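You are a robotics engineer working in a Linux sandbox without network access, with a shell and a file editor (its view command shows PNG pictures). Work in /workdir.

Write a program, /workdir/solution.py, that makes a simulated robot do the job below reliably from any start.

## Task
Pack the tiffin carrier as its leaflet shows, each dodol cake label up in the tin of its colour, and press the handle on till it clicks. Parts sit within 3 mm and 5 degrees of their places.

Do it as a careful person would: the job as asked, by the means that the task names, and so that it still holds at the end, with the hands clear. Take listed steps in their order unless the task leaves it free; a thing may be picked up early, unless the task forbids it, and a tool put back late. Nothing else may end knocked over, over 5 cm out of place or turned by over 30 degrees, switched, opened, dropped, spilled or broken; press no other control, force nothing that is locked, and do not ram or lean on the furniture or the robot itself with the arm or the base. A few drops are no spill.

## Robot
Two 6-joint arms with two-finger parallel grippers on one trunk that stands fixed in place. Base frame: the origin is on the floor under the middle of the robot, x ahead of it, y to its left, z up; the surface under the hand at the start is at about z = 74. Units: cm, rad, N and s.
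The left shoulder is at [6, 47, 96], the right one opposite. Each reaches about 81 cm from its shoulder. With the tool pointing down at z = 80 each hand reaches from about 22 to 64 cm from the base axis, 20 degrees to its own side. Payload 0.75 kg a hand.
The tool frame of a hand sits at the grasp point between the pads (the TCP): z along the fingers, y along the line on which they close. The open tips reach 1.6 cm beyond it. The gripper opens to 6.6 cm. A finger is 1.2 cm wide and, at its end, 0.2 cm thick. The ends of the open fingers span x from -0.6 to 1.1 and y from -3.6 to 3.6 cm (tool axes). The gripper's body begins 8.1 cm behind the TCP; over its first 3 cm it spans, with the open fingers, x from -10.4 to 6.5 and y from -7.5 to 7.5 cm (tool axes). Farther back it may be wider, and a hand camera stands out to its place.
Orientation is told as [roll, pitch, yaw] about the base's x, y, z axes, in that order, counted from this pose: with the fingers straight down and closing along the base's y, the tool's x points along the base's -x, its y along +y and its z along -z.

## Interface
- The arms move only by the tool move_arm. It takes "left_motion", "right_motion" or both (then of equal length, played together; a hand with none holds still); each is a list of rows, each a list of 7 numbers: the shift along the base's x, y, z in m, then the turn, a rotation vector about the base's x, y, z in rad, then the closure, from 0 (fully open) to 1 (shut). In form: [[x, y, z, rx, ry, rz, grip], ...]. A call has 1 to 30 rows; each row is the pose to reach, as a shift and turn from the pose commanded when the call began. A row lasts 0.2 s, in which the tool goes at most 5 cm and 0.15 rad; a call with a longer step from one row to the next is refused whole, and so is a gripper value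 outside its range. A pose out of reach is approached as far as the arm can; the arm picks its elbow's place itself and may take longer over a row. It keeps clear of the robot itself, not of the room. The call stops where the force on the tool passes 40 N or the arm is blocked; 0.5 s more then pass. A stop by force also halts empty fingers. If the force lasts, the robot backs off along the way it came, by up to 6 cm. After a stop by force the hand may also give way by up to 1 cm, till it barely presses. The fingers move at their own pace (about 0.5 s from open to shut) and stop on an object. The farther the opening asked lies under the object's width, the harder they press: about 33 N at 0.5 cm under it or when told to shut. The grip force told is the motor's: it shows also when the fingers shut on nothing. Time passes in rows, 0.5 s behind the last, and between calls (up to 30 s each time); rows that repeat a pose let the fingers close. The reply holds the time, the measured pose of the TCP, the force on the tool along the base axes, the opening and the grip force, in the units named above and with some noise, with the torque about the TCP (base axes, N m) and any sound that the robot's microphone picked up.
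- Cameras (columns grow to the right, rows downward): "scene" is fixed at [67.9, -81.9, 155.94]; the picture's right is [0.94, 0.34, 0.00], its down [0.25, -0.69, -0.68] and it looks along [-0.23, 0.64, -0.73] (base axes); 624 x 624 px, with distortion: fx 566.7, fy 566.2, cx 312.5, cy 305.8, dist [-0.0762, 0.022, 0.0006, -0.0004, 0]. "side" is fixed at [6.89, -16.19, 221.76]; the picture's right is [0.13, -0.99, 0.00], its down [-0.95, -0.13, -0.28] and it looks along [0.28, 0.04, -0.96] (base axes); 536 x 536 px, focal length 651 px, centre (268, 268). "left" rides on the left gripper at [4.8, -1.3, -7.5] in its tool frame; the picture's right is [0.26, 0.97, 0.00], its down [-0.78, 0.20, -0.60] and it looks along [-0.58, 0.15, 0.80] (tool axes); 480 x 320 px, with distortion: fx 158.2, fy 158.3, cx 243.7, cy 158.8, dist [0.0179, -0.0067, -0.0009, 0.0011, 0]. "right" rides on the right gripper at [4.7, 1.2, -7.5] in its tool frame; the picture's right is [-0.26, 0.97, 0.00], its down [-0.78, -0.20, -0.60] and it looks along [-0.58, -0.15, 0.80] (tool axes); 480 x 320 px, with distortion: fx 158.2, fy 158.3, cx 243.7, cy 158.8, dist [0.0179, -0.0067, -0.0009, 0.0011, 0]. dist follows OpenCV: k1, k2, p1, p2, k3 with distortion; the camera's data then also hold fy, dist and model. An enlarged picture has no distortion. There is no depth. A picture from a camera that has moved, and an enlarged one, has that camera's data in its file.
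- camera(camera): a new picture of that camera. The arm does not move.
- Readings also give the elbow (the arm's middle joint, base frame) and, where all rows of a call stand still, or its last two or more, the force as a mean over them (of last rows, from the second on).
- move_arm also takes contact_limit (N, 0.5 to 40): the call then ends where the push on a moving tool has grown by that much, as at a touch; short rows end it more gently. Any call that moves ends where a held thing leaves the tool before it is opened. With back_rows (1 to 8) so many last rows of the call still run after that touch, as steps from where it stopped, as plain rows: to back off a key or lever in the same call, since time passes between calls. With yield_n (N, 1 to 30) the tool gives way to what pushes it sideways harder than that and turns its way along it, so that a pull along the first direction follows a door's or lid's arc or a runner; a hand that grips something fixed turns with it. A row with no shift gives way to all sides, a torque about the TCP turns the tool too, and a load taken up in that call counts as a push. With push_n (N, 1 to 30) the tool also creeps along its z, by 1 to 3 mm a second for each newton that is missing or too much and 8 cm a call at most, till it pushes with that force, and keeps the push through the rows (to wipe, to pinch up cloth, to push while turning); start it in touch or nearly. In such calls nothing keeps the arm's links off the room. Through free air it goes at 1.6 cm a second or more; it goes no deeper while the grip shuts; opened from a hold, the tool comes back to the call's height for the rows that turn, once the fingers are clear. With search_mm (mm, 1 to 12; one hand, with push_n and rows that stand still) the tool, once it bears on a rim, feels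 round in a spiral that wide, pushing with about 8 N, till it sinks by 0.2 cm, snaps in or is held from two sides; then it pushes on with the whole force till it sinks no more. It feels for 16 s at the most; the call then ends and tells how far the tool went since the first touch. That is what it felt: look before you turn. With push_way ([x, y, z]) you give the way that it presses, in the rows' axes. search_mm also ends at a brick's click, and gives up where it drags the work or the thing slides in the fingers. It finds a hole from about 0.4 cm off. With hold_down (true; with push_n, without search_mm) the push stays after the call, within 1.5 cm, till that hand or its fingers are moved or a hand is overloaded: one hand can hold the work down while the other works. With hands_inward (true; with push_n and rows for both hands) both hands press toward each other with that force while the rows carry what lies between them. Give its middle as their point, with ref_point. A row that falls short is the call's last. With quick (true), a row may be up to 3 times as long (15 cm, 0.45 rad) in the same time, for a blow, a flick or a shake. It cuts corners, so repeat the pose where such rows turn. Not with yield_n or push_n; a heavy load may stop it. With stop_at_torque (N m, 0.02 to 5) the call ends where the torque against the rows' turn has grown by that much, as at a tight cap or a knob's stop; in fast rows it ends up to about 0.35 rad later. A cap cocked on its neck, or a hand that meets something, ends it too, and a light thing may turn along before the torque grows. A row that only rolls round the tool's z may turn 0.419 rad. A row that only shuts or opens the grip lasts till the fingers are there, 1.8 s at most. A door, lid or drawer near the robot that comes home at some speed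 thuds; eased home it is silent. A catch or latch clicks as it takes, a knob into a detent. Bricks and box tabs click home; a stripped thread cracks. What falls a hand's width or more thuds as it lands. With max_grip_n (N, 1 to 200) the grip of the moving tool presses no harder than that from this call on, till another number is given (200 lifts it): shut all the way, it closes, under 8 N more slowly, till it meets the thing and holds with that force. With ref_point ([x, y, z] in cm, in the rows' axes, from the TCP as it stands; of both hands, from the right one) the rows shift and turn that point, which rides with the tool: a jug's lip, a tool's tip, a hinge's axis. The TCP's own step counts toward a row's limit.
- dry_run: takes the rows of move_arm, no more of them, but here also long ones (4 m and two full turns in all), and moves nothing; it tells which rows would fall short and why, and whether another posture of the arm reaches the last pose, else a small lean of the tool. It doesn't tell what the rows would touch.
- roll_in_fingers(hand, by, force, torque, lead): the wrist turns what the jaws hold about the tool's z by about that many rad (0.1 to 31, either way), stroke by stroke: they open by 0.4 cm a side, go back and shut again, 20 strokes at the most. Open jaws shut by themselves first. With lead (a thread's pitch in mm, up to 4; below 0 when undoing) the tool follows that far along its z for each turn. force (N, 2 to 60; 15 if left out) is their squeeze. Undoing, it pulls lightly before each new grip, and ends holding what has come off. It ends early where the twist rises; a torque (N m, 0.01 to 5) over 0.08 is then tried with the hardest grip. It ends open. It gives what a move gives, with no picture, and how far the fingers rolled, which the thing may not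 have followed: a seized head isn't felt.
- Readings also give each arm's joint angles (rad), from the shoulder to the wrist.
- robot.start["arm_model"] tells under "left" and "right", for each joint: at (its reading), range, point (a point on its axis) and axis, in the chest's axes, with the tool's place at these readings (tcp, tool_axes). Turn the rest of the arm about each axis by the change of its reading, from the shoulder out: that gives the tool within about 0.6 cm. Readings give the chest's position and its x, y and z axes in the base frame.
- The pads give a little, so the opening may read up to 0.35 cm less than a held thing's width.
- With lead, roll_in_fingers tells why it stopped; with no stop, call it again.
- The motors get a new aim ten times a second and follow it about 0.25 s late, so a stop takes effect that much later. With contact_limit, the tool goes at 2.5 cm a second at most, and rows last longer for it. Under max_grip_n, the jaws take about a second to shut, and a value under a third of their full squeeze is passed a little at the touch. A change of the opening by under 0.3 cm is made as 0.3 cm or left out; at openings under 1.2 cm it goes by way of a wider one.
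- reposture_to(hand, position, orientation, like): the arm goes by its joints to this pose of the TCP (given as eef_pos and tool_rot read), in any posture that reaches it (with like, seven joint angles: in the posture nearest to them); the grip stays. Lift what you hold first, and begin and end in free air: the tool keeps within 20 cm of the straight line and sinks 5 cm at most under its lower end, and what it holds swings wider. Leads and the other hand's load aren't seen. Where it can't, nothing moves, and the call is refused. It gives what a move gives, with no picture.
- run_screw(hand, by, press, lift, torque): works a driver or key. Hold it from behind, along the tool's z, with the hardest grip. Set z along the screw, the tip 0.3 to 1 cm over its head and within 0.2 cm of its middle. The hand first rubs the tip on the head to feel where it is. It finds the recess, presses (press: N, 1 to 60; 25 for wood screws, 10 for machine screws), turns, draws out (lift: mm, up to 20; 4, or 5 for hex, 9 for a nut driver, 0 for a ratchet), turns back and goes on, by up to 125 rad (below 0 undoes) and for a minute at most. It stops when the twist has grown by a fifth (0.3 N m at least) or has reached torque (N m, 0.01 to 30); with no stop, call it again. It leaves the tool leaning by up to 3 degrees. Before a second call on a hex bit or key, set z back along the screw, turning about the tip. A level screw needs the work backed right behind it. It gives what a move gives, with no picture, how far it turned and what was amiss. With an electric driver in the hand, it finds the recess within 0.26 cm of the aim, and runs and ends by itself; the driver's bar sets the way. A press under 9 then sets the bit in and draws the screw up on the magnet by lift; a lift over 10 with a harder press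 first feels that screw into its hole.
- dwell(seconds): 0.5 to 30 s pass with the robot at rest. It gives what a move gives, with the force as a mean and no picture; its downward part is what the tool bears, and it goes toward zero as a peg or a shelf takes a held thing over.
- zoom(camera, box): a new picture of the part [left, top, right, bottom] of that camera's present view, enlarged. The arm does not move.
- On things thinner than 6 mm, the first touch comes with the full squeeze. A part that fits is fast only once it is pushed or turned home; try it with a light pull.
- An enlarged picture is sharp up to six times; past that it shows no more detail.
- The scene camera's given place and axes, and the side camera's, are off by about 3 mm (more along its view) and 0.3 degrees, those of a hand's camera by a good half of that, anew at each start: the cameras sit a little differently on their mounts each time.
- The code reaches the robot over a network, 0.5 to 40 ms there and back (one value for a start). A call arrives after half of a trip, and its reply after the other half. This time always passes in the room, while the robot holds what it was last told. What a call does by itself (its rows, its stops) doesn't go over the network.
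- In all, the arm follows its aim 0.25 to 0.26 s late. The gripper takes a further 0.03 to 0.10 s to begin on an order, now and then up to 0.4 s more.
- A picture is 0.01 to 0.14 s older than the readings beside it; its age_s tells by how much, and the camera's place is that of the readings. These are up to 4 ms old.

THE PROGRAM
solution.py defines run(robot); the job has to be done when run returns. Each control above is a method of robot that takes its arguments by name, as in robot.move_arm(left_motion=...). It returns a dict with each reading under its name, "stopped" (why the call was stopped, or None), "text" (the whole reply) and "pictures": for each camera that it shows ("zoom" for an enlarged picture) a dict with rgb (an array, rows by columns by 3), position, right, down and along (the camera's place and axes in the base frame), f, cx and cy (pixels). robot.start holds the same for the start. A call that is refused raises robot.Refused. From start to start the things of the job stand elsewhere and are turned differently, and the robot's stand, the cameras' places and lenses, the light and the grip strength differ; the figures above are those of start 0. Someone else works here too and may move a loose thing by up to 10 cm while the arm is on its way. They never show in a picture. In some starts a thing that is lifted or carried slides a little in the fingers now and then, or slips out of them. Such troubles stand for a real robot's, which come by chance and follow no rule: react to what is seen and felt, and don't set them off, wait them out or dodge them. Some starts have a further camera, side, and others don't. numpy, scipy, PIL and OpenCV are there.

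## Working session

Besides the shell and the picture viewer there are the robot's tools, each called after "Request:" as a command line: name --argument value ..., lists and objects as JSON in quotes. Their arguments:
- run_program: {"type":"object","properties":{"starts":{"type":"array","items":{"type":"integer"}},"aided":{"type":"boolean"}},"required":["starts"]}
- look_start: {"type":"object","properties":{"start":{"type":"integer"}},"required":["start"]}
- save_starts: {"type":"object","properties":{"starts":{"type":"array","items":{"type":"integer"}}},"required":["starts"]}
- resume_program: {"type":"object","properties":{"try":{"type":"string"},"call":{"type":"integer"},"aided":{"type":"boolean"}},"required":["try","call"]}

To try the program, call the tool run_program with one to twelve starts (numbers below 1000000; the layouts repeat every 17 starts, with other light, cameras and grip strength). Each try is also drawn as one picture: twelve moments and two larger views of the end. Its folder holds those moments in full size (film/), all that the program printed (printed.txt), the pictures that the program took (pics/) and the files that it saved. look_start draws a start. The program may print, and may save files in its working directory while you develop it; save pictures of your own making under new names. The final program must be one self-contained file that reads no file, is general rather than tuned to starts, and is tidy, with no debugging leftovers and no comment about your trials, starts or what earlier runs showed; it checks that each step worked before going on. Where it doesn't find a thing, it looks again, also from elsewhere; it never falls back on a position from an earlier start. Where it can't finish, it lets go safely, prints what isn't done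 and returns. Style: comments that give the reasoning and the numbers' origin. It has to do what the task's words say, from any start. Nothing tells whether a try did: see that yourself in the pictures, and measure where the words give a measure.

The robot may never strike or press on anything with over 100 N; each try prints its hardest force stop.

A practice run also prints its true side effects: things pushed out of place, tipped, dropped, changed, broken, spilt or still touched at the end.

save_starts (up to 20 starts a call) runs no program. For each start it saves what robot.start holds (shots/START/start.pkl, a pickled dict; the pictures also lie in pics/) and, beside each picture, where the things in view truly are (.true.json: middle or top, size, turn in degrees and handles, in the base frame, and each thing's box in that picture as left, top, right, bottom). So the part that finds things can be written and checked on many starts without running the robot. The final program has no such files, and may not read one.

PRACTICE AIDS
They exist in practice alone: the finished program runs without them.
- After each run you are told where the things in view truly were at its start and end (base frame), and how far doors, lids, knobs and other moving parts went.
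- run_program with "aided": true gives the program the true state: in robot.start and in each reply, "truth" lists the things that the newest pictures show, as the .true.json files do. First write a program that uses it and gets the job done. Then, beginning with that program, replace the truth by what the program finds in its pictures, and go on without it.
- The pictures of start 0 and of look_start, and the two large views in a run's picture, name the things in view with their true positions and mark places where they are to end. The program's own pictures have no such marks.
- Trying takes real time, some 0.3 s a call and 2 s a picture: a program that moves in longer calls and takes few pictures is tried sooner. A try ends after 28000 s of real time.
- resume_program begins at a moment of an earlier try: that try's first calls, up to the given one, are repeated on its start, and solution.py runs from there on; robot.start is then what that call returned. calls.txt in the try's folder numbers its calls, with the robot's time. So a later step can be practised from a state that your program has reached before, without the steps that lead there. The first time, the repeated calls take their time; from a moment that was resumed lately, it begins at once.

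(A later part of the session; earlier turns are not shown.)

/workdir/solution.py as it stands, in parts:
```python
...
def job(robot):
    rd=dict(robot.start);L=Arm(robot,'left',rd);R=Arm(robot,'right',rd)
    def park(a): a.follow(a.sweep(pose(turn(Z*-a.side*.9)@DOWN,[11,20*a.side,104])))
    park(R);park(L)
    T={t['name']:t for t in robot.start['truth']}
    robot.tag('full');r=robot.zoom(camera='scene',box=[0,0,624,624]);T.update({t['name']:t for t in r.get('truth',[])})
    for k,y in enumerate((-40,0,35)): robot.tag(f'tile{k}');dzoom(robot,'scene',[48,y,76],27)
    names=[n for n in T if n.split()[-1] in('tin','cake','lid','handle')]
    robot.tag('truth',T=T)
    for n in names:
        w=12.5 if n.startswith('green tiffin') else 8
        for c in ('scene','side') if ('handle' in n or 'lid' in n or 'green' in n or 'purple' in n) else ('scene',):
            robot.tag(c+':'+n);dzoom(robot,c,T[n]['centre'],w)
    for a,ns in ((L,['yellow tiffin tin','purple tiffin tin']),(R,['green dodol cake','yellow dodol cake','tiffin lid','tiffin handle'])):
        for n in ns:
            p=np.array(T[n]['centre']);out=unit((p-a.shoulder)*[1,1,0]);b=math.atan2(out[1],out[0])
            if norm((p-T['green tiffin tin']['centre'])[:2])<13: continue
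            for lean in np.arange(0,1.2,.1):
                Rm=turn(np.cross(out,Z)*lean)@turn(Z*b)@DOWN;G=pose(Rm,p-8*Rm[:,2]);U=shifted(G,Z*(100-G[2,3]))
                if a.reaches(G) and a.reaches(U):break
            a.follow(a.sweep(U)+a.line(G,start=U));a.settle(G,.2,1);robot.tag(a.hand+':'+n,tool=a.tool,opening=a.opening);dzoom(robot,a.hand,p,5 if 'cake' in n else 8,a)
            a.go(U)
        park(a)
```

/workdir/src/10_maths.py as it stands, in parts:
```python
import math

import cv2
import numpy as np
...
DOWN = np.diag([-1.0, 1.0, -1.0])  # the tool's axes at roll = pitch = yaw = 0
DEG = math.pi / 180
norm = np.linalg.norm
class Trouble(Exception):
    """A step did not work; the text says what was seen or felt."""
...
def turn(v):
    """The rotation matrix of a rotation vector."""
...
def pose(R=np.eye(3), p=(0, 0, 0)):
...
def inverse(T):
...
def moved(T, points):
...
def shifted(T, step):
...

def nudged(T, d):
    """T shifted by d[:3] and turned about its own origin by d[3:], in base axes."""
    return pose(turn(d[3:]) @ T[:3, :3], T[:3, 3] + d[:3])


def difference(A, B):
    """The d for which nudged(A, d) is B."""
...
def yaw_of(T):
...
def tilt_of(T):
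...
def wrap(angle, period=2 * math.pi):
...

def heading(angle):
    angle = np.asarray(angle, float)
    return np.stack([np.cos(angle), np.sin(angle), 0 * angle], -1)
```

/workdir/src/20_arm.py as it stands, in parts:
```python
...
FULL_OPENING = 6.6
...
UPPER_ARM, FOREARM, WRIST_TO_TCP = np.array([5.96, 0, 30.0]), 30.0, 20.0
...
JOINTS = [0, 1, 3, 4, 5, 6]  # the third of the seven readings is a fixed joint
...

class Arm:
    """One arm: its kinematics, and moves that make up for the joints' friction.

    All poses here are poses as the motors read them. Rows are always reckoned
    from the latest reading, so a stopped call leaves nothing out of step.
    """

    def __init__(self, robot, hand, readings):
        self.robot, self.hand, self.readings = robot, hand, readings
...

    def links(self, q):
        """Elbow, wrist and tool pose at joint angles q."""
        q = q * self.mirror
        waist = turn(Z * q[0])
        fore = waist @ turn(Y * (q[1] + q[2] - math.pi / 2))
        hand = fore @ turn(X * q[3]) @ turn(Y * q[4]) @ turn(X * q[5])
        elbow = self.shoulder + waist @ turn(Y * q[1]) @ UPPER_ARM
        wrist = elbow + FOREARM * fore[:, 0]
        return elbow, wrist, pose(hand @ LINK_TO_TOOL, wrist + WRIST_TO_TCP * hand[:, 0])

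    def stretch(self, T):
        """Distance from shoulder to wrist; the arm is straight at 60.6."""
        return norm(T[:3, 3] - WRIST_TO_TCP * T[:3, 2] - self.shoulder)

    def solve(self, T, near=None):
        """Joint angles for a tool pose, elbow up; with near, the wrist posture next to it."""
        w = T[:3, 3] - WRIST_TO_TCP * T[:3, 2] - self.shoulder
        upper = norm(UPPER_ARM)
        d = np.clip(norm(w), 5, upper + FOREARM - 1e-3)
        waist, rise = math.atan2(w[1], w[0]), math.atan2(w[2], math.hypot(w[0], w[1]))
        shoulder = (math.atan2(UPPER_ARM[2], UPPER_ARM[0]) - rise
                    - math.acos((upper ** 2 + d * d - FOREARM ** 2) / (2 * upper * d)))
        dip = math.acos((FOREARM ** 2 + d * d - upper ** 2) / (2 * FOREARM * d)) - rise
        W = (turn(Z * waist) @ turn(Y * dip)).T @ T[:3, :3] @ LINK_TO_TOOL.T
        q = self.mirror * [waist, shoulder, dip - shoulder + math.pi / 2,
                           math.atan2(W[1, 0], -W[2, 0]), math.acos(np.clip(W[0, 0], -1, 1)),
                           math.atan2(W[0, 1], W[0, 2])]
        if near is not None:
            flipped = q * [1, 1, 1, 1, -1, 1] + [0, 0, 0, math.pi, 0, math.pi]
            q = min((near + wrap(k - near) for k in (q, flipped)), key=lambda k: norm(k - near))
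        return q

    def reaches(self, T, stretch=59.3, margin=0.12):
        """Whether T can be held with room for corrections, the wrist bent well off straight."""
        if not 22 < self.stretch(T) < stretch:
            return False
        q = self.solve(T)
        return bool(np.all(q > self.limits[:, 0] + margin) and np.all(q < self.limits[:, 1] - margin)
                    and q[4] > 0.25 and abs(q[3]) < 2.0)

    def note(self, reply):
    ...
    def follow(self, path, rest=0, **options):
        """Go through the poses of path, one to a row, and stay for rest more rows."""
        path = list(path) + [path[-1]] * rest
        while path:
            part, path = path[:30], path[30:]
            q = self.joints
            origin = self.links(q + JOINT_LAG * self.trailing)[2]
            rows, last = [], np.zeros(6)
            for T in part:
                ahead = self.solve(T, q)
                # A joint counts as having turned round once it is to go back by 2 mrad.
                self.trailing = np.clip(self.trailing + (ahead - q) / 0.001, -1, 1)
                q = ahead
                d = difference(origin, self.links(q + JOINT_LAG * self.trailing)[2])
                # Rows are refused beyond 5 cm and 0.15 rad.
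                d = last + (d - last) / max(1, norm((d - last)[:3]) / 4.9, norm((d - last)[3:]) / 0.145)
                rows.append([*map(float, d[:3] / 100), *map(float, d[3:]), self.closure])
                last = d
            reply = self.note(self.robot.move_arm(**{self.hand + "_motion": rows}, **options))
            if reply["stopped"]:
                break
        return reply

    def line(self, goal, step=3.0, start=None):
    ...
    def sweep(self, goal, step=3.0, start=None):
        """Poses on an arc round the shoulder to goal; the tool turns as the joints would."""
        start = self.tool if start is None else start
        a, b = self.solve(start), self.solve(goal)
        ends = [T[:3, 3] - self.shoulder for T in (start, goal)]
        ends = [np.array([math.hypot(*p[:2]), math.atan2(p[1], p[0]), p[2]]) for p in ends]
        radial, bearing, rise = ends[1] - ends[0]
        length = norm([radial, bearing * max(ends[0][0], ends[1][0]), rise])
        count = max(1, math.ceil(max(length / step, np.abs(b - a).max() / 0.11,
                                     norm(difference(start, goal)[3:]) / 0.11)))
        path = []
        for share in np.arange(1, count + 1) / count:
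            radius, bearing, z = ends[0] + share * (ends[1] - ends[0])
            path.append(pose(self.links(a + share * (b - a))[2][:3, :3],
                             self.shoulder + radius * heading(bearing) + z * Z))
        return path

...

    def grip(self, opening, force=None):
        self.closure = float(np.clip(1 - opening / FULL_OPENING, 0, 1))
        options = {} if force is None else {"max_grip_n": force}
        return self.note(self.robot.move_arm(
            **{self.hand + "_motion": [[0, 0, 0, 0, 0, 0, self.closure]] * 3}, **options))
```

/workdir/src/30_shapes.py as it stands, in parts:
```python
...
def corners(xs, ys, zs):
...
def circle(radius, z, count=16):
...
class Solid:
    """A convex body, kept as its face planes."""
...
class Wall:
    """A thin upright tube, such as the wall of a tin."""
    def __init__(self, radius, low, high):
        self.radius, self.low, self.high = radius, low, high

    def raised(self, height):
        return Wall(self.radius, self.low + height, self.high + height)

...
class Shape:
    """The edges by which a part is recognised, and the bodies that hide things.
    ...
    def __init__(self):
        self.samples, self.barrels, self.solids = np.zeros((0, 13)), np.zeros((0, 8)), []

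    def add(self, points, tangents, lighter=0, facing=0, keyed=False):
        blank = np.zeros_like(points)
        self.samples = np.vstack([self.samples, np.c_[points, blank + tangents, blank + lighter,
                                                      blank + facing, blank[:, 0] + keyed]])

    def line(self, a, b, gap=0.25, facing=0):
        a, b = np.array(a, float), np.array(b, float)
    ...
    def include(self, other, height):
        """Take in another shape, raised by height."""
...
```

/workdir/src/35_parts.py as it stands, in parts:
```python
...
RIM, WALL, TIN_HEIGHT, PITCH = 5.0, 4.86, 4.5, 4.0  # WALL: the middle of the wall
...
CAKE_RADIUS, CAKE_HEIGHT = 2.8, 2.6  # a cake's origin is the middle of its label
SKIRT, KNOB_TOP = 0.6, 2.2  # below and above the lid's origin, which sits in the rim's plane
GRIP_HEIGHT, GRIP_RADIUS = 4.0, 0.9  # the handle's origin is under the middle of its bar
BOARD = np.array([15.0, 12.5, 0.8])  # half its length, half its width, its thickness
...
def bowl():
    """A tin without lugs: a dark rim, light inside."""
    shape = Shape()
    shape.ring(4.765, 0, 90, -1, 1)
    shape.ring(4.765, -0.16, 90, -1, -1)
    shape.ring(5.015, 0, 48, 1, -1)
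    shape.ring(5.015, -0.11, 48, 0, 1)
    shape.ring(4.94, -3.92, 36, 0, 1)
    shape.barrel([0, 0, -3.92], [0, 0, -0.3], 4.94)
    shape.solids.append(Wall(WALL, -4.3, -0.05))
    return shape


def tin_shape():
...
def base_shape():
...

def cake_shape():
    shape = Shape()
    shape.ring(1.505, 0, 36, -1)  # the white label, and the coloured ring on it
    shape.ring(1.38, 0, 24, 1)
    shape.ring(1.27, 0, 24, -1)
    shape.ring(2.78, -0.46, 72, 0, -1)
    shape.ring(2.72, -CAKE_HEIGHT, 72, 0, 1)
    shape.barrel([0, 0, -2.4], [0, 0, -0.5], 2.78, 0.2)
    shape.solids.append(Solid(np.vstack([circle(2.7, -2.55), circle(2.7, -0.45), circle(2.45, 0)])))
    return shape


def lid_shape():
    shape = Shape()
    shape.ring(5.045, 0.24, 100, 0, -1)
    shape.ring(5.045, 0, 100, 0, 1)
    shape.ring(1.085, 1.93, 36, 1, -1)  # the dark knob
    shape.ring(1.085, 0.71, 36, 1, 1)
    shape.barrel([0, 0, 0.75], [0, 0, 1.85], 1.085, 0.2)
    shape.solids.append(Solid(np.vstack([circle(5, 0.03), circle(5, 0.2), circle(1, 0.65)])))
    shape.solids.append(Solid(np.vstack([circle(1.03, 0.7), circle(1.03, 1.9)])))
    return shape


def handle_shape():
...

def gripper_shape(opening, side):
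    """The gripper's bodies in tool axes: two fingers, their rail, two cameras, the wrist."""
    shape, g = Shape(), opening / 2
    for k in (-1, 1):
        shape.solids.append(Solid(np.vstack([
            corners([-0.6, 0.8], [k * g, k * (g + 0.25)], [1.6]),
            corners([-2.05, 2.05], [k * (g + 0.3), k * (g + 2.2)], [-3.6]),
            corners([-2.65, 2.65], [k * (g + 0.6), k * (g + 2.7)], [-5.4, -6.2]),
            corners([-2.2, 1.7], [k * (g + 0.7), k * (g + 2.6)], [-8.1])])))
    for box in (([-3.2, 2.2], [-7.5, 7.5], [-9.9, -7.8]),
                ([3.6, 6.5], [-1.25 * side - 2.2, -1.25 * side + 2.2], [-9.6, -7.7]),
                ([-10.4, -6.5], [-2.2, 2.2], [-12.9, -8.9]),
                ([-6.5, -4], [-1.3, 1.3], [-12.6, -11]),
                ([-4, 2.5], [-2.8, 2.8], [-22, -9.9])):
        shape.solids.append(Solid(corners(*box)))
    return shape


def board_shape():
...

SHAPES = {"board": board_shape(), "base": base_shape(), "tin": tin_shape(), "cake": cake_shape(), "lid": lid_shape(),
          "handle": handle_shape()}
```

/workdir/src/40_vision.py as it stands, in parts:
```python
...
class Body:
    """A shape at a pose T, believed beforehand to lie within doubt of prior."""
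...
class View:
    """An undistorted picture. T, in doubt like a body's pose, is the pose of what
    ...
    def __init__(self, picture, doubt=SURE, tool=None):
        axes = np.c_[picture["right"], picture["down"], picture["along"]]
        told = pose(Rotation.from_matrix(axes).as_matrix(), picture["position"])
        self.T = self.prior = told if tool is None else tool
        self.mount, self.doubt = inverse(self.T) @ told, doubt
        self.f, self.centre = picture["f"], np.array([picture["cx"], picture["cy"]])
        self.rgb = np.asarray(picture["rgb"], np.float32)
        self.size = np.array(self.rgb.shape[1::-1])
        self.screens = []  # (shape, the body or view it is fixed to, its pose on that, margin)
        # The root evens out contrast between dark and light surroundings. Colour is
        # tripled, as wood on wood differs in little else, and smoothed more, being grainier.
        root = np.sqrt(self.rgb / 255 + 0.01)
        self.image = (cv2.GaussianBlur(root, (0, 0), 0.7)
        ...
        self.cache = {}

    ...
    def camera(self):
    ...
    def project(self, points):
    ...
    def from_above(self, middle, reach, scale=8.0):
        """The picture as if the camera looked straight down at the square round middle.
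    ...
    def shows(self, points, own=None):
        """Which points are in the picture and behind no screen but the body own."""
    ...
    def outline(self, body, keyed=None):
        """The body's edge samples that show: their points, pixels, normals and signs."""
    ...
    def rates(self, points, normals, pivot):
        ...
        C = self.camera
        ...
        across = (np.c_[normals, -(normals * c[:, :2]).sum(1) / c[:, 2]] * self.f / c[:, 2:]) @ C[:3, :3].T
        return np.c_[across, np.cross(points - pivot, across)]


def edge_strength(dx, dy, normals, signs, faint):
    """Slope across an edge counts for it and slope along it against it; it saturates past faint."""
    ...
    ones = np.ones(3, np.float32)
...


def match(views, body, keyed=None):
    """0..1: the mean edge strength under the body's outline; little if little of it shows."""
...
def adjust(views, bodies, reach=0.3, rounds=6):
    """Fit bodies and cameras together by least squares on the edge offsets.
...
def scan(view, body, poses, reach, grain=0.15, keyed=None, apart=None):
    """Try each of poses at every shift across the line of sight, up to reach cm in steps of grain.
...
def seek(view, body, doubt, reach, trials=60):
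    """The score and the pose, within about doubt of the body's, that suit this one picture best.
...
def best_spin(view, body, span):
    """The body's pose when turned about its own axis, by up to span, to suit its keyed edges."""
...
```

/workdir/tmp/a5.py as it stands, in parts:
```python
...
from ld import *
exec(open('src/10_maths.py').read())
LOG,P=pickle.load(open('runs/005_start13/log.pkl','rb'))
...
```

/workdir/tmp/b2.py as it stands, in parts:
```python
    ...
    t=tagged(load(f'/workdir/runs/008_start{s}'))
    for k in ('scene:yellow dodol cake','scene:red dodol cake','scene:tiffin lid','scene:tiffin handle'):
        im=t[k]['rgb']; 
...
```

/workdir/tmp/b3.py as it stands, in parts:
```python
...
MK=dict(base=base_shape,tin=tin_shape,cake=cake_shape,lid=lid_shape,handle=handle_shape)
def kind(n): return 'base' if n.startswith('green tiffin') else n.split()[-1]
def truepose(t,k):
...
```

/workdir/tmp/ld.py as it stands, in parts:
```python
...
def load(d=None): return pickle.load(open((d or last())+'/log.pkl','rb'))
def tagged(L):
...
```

View /workdir/tmp/m1.png

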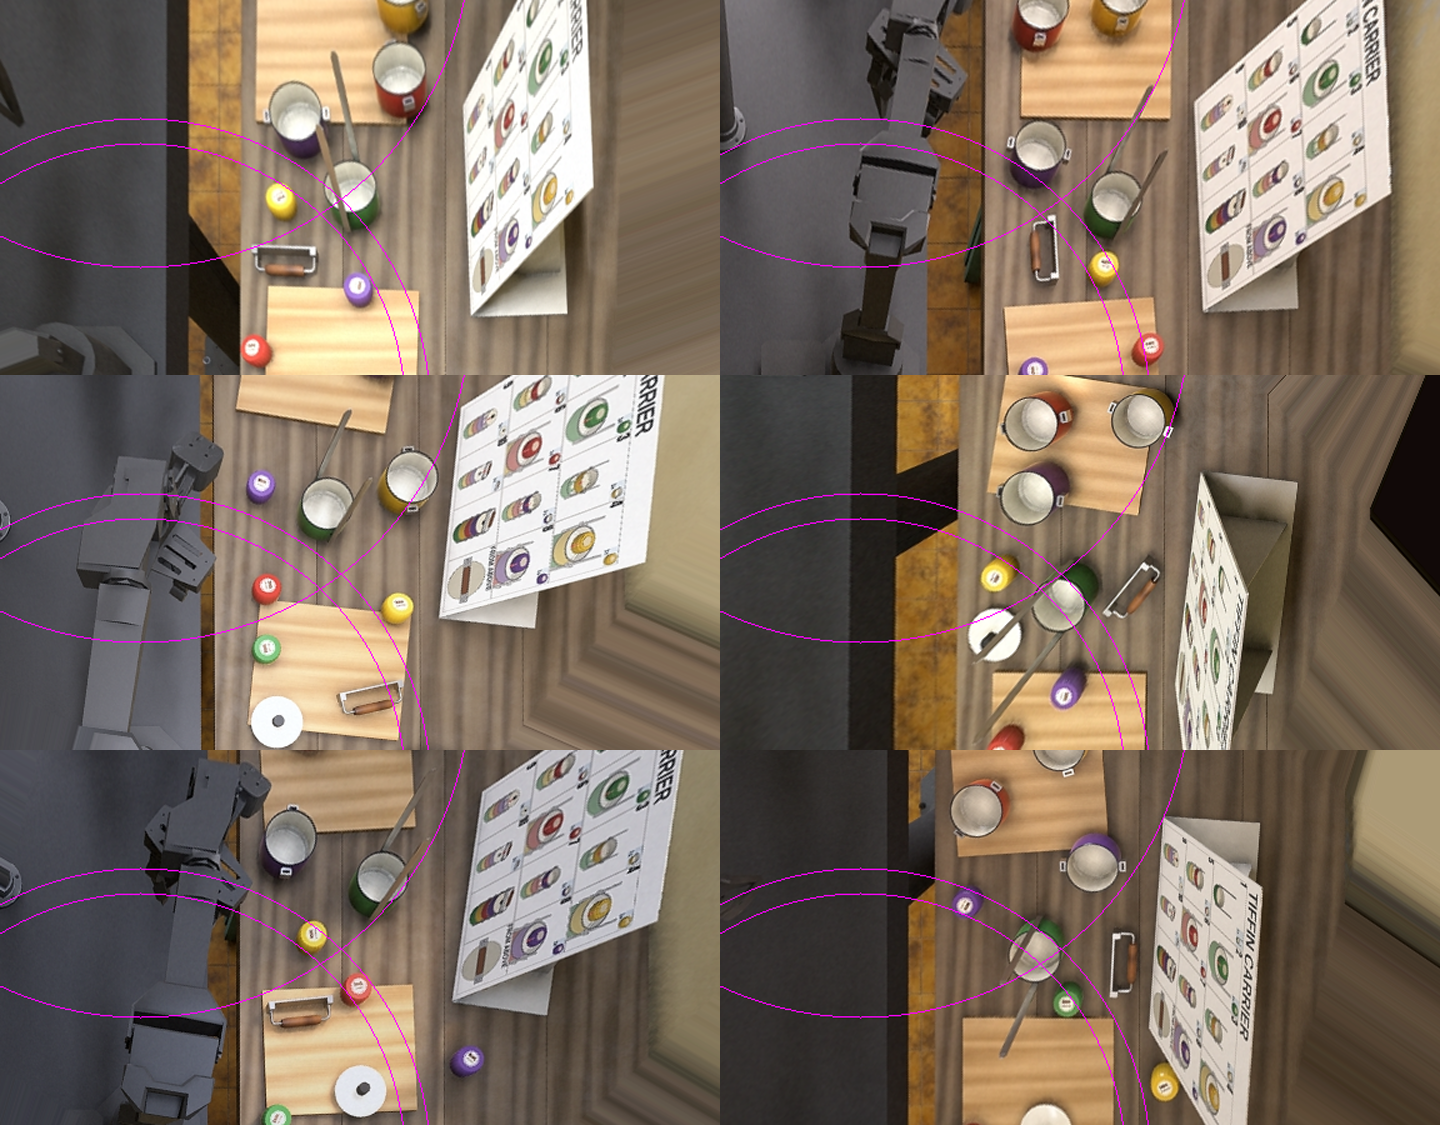

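```bash
cd /workdir; python3 - <<'E'
s=open('src/10_maths.py').read()
s=s.replace('''import math

import cv2''','''import functools
import itertools
import math
from collections import namedtuple

import cv2''')
s=s.replace('''def nudged(T, d):''','''def backed(T, distance):
    """A tool pose drawn back along its fingers."""
    return shifted(T, -distance * T[:3, 2])


def nudged(T, d):''')
s=s.replace('''def heading(angle):''','''def bearing(v):
    return math.atan2(v[1], v[0])


def from_segment(points, a, b):
    """The points' distances from the segment a..b."""
    along = (((points - a) * (b - a)).sum(-1) / ((b - a) ** 2).sum(-1)).clip(0, 1)
    return norm(points - a - along[..., None] * (b - a), axis=-1)


def camera_pose(picture):
    axes = np.c_[picture["right"], picture["down"], picture["along"]]
    return pose(Rotation.from_matrix(axes).as_matrix(), picture["position"])


def heading(angle):''')
open('src/10_maths.py','w').write(s)

s=open('src/20_arm.py').read()
a=s.index('class Arm:');b=s.index('    def links(')
s=s[:a]+'''STRETCH = 58.5  # the arm is straight at 60.6 from shoulder to wrist; the rest is for corrections


class Arm:
    """One arm: its kinematics, and moves that make up for the joints' friction.

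    The tool lies some degrees and millimetres from where the motors read it.
    That error is learnt from pictures, and all poses given here are true ones.
    Rows are always reckoned from the latest reading, so a stopped call leaves
    nothing out of step.
    """

    def __init__(self, robot, hand, readings):
        self.robot, self.hand, self.readings = robot, hand, readings
        model = robot.start["arm_model"][hand]
        self.shoulder = np.array(model["point"][1]) + robot.start["chest position"]
        self.limits = np.array(model["range"])[JOINTS]
        self.side = 1 if hand == "left" else -1
        self.mirror = np.array([-self.side, 1, 1, -self.side, 1, -self.side])
        self.mount = inverse(self.read) @ camera_pose(robot.start["pictures"][hand])
        self.trailing = np.zeros(6)  # -1..1: on which side of its play each joint lies
        self.error, self.errors = np.zeros(6), []
        self.closure = 0.0
        self.load, self.hold = None, np.eye(4)  # the part in the fingers, its pose in tool axes

    @property
    def read(self):
        R = Rotation.from_euler("xyz", self.readings[self.hand + "_tool_rot"]).as_matrix()
        return pose(R @ DOWN, self.readings[self.hand + "_eef_pos"])

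    @property
    def tool(self):
        return nudged(self.read, self.error)

    @property
    def joints(self):
        return self.solve(self.read, np.array(self.readings[self.hand + "_joint angles"])[JOINTS])

    @property
    def opening(self):
        return self.readings[self.hand + "_opening"]

    def learn(self, true):
        self.error = difference(self.read, true)
        self.errors.append((true, self.error))

    def recall(self, goal):
        """Take on the error last seen in the posture most like goal's; less, the less alike."""
        def apart(entry):
            return norm(entry[0][:3, 3] - goal[:3, 3]) + 30 * norm(entry[0][:3, 2] - goal[:3, 2])
        if self.errors:
            nearest = min(reversed(self.errors), key=lambda entry: apart(entry) // 5)
            self.error = nearest[1] * math.exp(-(apart(nearest) / 50) ** 2)

'''+s[b:]
a=s.index('    def stretch(');b=s.index('    def solve(')
s=s[:a]+'''    def stretch(self, T):
        """Distance from shoulder to wrist, for one pose or an array of them."""
        return norm(T[..., :3, 3] - WRIST_TO_TCP * T[..., :3, 2] - self.shoulder, axis=-1)

    def distance(self, points):
        """How far points lie from the shoulder, seen from above."""
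        return norm((points - self.shoulder)[..., :2], axis=-1)

'''+s[b:]
s=s.replace("def reaches(self, T, stretch=59.3, margin=0.12):","def reaches(self, T, stretch=STRETCH, margin=0.15):")
s=s.replace('''        """Go through the poses of path, one to a row, and stay for rest more rows."""
        path = list(path) + [path[-1]] * rest''','''        """Go through the poses of path, one to a row, and stay for rest more rows."""
        path = [nudged(T, -self.error) for T in list(path) + [path[-1]] * rest]''')
s=s.replace('''            if reply["stopped"]:
                break
        return reply
''','''            if self.load:
                self.load.T = self.tool @ self.hold
            if reply["stopped"]:
                raise Trouble(f"the {self.hand} arm stopped: {reply['stopped']}")
        return reply
''')
s=s.replace("radial, bearing, rise","radial, around, rise").replace("[radial, bearing * max","[radial, around * max").replace("radius, bearing, z =","radius, angle, z =").replace("heading(bearing)","heading(angle)").replace("math.atan2(p[1], p[0]), p[2]","bearing(p), p[2]")
s=s.replace('''    def grip(self, opening, force=None):
        self.closure = float(np.clip(1 - opening / FULL_OPENING, 0, 1))
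        options = {} if force is None else {"max_grip_n": force}
        return self.note(self.robot.move_arm(
            **{self.hand + "_motion": [[0, 0, 0, 0, 0, 0, self.closure]] * 3}, **options))
''','''    def grip(self, opening, force=200):
        self.closure = float(np.clip(1 - opening / FULL_OPENING, 0, 1))
        self.note(self.robot.move_arm(**{self.hand + "_motion": [[0, 0, 0, 0, 0, 0, self.closure]] * 3},
                                      max_grip_n=force))


''')
s=s.replace("/ 1000\n\n\nSTRETCH","/ 1000\nSTRETCH")
open('src/20_arm.py','w').write(s)

s=open('src/30_shapes.py').read()
s=s.replace('''        self.samples, self.barrels, self.solids = np.zeros((0, 13)), np.zeros((0, 8)), []
''','''        self.samples, self.barrels, self.solids = np.zeros((0, 13)), np.zeros((0, 8)), []

    @functools.cached_property
    def cloud(self):
        """Points on the shape, about 6 mm apart, to measure clearances to."""
        points = np.vstack([self.samples[:, :3], self.barrels[:, :3]] + [s.vertices for s in self.solids])
        return points[np.unique(np.round(points / 0.6), axis=0, return_index=True)[1]]
''')
s=s.replace('''        self.radius, self.low, self.high = radius, low, high

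    def raised''','''        self.radius, self.low, self.high = radius, low, high
        self.vertices = np.vstack([circle(radius, z, 32) for z in np.linspace(low, high, 3)])

    def raised''')
open('src/30_shapes.py','w').write(s)

s=open('src/35_parts.py').read()
s=s.replace("Wall(WALL, -4.3, -0.05)","Wall(WALL, -TIN_HEIGHT, -0.05)")
s=s.replace('''def cake_shape''','''@functools.cache
def stack_shape(tins):
    """The base with so many tins on it; the origin is in the topmost rim."""
    shape = Shape()
    for level in range(tins + 1):
        shape.include(tin_shape() if level else base_shape(), (level - tins) * PITCH)
    return shape


def cake_shape''')
s=s.replace("    shape.solids.append(Solid(np.vstack([circle(1.03, 0.7)","    shape.solids.append(Solid(np.vstack([circle(4.6, -SKIRT), circle(4.6, 0)])))\n    shape.solids.append(Solid(np.vstack([circle(1.03, 0.7)")
s=s.replace("def gripper_shape(opening, side):","@functools.cache\ndef gripper_shape(opening, side):")
s=s.replace("corners([-0.6, 0.8], [k * g","corners([-0.6, 0.65], [k * g")
a=s.index('SHAPES = {')
s=s[:a]+'''# rest: height of the origin over the surface it lies on. foot, span: radius of what touches that
# surface, and of the whole. opening: of the fingers on the way in. force: of the grip; a cake
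# dents from 7 N on. width: what the opening may read when the part is held.
Kind = namedtuple("Kind", "shape rest foot span opening force width")
KINDS = {
    "base": Kind(base_shape(), TIN_HEIGHT, 4.9, 6.0, 2.8, 200, (0.08, 0.9)),
    "tin": Kind(tin_shape(), TIN_HEIGHT, 4.9, 6.3, 2.8, 200, (0.08, 0.9)),
    "cake": Kind(cake_shape(), CAKE_HEIGHT, CAKE_RADIUS, CAKE_RADIUS, FULL_OPENING, 3.5, (5.0, 5.9)),
    "lid": Kind(lid_shape(), SKIRT, 4.7, 5.1, 4.5, 200, (1.7, 2.4)),
    "handle": Kind(handle_shape(), 1.0, 6.7, 6.7, 3.4, 200, (1.3, 2.1)),
    "board": Kind(board_shape(), BOARD[2], 0, 0, 0, 0, ()),
}
BOWL = bowl()


'''
open('src/35_parts.py','w').write(s)

s=open('src/40_vision.py').read()
s=s.replace('''        axes = np.c_[picture["right"], picture["down"], picture["along"]]
        told = pose(Rotation.from_matrix(axes).as_matrix(), picture["position"])
''','''        told = camera_pose(picture)
''')
s=s.replace('''def edge_strength(''','''    def colour(self, points):
        """Hue (degrees), saturation and value of the median colour at points."""
        rgb = np.median(self.read(self.rgb, self.project(points)), 0) / 255
        return cv2.cvtColor(np.float32([[rgb]]), cv2.COLOR_RGB2HSV)[0, 0]


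def edge_strength(''',1).replace("across)]\n\n\n    def colour","across)]\n\n    def colour")
open('src/40_vision.py','w').write(s)
E
cat > src/50_survey.py <<'E'
# ----------------------------------------------------------------------------
# Finding the parts on the table
# ----------------------------------------------------------------------------

HUES = {"green": 125, "yellow": 47, "red": 2, "purple": 275}


class Part(Body):
    def __init__(self, name, T):
        self.name, self.kind = name, name.split()[-1]
        self.sizes = KINDS[self.kind]
        super().__init__(self.sizes.shape, T)

    @property
    def round(self):
        return self.kind in ("cake", "lid")

    @property
    def points(self):
        return moved(self.T, self.shape.cloud)

    @property
    def middle(self):
        return moved(self.T, Z * 2.45 * (self.kind == "handle"))

    def doubts(self, shift, angle):
        """A doubt about this part's pose; a round part's turn about its axis is left alone."""
        return doubts(shift, shift, angle, 1e-5 if self.round else angle)


def lying_ways(kind):
    """The rotations in which a kind of thing may lie; the edge of a board tilts it."""
    if kind == "board":
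        return [turn(Z * a * DEG) for a in range(0, 180, 2)]
    if kind == "handle":
        return [turn(Z * a * DEG) @ turn(X * roll * DEG) for a in range(0, 360, 8) for roll in (90, 78, 102)]
    most = math.asin(BOARD[2] / KINDS[kind].foot)
    return [np.eye(3)] + [turn(heading(2 * math.pi * k / count) * tilt)
                          for count, tilt in ((6, most / 2), (12, most)) for k in range(count)]


def leads(view, middle, reach, kinds):
    """(score, kind, pose, view) of places within reach of middle that look like one of kinds."""
    top, found = view.from_above(middle + 2 * Z, reach + 7), []
    for kind in kinds:
        poses = [pose(R, middle + Z * (KINDS[kind].rest + 0.4 * (kind != "board"))) for R in lying_ways(kind)]
        body = Body(BOWL if kind == "tin" else KINDS[kind].shape, poses[0])
        found += [(score, kind, T, view) for score, T in scan(top, body, poses, reach, 0.25, apart=3)[:6]
                  if score > 0.35 and view.shows(T[None, :3, 3])[0]]
    return found


def colour_name(view, points):
    hue, saturation, _ = view.colour(points)
    name = min(HUES, key=lambda k: abs(wrap(hue - HUES[k], 360)))
    return name if saturation > 0.25 and abs(wrap(hue - HUES[name], 360)) < 40 else None


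def identify(view, kind, T):
    """Fit a lead closely and look at its colours: its score and the part, or None."""
    part, height = Part(kind, T), T[2, 3]
    if kind == "tin":
        part.shape = BOWL
    _, T = seek(view, part, doubts(0.3, 0.3, 0.07, 0.06 if kind == "handle" else 1e-5), 1.0, 30)
    towards = bearing(moved(inverse(T), view.camera[:3, 3]))
    if kind == "tin":
        colour = colour_name(view, moved(T, RIM * heading(towards + np.linspace(-0.9, 0.9, 21)) - 2.4 * Z))
        name = colour and ("base" if colour == "green" else colour + " tin")
    elif kind == "cake":
        colour = colour_name(view, moved(T, circle(2.0, 0)))
        name = colour and view.colour(moved(T, circle(1.1, 0)))[1] < 0.35 and colour + " cake"
    elif kind == "lid":
        knob, disc = (view.colour(moved(T, circle(*ring)))[2] for ring in ((0.5, KNOB_TOP), (3.8, 0.3)))
        name = knob < 0.6 * disc and kind
    else:
        hue, saturation, _ = view.colour(moved(T, np.outer(np.linspace(-3, 3, 13), X) + GRIP_HEIGHT * Z))
        name = abs(wrap(hue - 22, 360)) < 18 and saturation > 0.35 and kind
    if not name:
        return None
    part = Part(name, T)
    if kind == "tin":
        part.T = best_spin(view, part, math.pi / 2)
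    # The distance is told less well by the size in the picture than by the height it must lie at.
    part.prior, part.doubt = shifted(part.T, Z * (height - part.T[2, 3])), part.doubts(2.0, 0.1)
    part.doubt[2] = 0.15
    adjust([view], [part], 0.2, 4)
    return match([view], part), part


E
cat > tmp/lib.py <<'E'
import sys;sys.path.insert(0,'/workdir/tmp')
from ld import *
for f in sorted(glob.glob('/workdir/src/*.py')): exec(compile(open(f).read(),f,'exec'))
def draw(view,bodies,s=2,crop=True):
    im=cv2.resize((255*(view.rgb/255)**.7).astype(np.uint8),None,fx=s,fy=s,interpolation=cv2.INTER_CUBIC);U=[]
    for b,col in zip(bodies,[(0,255,0),(255,0,255),(0,200,255),(255,120,0)]*3):
        _,uv,n,_=view.outline(b);U.append(uv)
        for p in uv: cv2.circle(im,tuple(np.round(((p+.5)*s-.5)*8).astype(int)),7,col,-1,cv2.LINE_AA,3)
    U=np.vstack(U)
    if crop and len(U)>5:
        a=((U.min(0)-15)*s).astype(int).clip(0);b=((U.max(0)+15)*s).astype(int);im=im[a[1]:b[1],a[0]:b[0]]
    return im
def kind_of(n): return 'base' if n.startswith('green tiffin') else n.split()[-1]
def truth_of(L): return [kw['T'] for n,kw,r in L if n=='tag' and kw['name']=='truth'][0]
def true_name(n): return dict(base='green tiffin tin',lid='tiffin lid',handle='tiffin handle').get(n) or n.replace(' tin',' tiffin tin').replace(' cake',' dodol cake')
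OFF=dict(base=-5.45,tin=2.25,cake=1.3,lid=-.8,handle=-2.45)
def versus(part,t):
    c=part.T[:3,3]-OFF[part.kind]*part.T[:3,2]
    return c-t['centre'],tilt_of(part.T)/DEG-t['tilt'],0 if part.round else wrap(yaw_of(part.T)/DEG-t['yaw'],180)
E
cat > tmp/c1.py <<'E'
exec(open('/workdir/tmp/lib.py').read());import time
for s in (0,2,6,9,10,12):
    L=load(f'/workdir/runs/008_start{s}');t=tagged(L);T=truth_of(L);C=[];t0=time.time();F={};bad=[]
    for k,y in enumerate((-40,0,35)): C+=leads(View(t[f'tile{k}']),np.array([48,y,74.]),25,('tin','lid','cake','handle'))
    for sc,kind,P,v in sorted(C,key=lambda c:-c[0]):
        if any(norm(p.middle[:2]-Part(kind,P).middle[:2])<3.5 for _,p in F.values()): continue
        r=identify(v,kind,P)
        if r and r[1].name not in F: F[r[1].name]=r
        elif r: bad.append((r[1].name,round(float(r[0]),2)))
    print(s,round(time.time()-t0,1),len(F),bad)
    E_=[versus(p,T[true_name(n)]) for n,(sc,p) in F.items()];m=np.median([e[0] for e in E_],0)
    print('   off',m,' '.join(f"{n[0]}{p.kind[:3]}:{sc:.2f}/{norm((e[0]-m)[:2]):.1f}/{(e[0]-m)[2]:.1f}/{e[1]:.0f}/{e[2]:.0f}" for (n,(sc,p)),e in zip(F.items(),E_)))
E
python3 tmp/c1.py
```

```text
0 5.2 9 [('handle', 0.29), ('handle', 0.28), ('handle', 0.28)]
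   off [ 0.04 -0.38 -0.08] rtin:0.78/0.1/-0.2/0/0 ytin:0.71/0.1/-0.2/0/-0 rcak:0.61/0.5/0.0/0/0 ptin:0.66/0.1/-0.1/-0/0 gcak:0.60/0.2/0.5/3/0 bbas:0.67/0.6/0.5/0/1 pcak:0.59/0.3/-0.3/2/0 hhan:0.58/0.9/0.8/-11/1 ycak:0.55/0.5/0.5/7/0
2 4.9 10 [('handle', 0.41), ('handle', 0.36), ('handle', 0.43)]
   off [-0.27 -0.91 -0.24] llid:0.84/0.3/0.0/-1/0 ytin:0.74/0.3/-0.1/1/-0 rtin:0.76/0.3/-0.1/0/-0 ptin:0.65/0.6/0.6/1/-0 rcak:0.63/0.2/-0.2/1/0 pcak:0.61/0.4/-0.2/2/0 ycak:0.61/0.5/0.6/0/0 gcak:0.59/0.4/0.2/3/0 hhan:0.60/0.2/-0.0/13/-1 bbas:0.62/0.6/0.7/1/-1
6 3.7 9 [('red tin', 0.75), ('handle', 0.37), ('handle', 0.41)]
   off [-0.22 -0.11 -0.27] llid:0.82/0.2/-0.1/1/0 rtin:0.77/0.3/-0.0/0/-0 ytin:0.77/0.4/0.7/0/-0 rcak:0.66/0.1/0.2/-0/0 gcak:0.54/0.2/-0.1/16/0 ycak:0.62/0.3/0.0/-2/0 pcak:0.59/0.3/0.7/1/0 bbas:0.60/0.3/0.7/0/0 hhan:0.63/0.2/-0.1/-2/0
9 4.8 9 [('red tin', 0.68), ('red tin', 0.68), ('yellow tin', 0.4), ('handle', 0.48), ('handle', 0.48)]
   off [-0.41 -0.22 -0.22] rtin:0.76/0.1/-0.0/1/-1 ytin:0.73/0.2/0.0/1/-0 llid:0.69/0.1/0.6/0/0 bbas:0.60/0.4/0.7/0/-0 rcak:0.62/1.4/-0.2/2/0 ycak:0.57/0.1/0.6/8/0 gcak:0.60/1.4/-0.2/2/0 pcak:0.58/1.1/-0.2/3/0 hhan:0.64/0.4/0.6/-1/-0
10 4.5 9 [('red tin', 0.75), ('handle', 0.32)]
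   off [-0.09  0.19 -0.2 ] llid:0.83/0.2/-0.2/1/0 rtin:0.70/0.5/-0.1/0/-1 ytin:0.75/0.6/-0.1/0/0 bbas:0.61/0.4/0.6/0/0 pcak:0.61/0.5/0.6/1/0 rcak:0.60/0.4/-0.2/2/0 ycak:0.61/0.3/0.6/1/0 gcak:0.56/0.1/0.0/-5/0 hhan:0.50/0.3/0.3/-15/-0
12 4.9 10 [('yellow tin', 0.41), ('handle', 0.38), ('handle', 0.39), ('handle', 0.35)]
   off [-0.26  0.6   0.02] llid:0.85/0.5/-0.4/0/0 rtin:0.76/0.2/-0.3/1/0 ytin:0.77/0.1/-0.3/2/-0 ptin:0.74/0.1/-0.1/-0/-1 rcak:0.62/0.5/-0.4/5/0 pcak:0.63/0.3/0.4/4/0 gcak:0.61/0.2/0.4/2/0 bbas:0.65/0.3/0.4/0/-1 hhan:0.67/0.1/0.1/5/0 ycak:0.60/0.2/0.4/1/0
```

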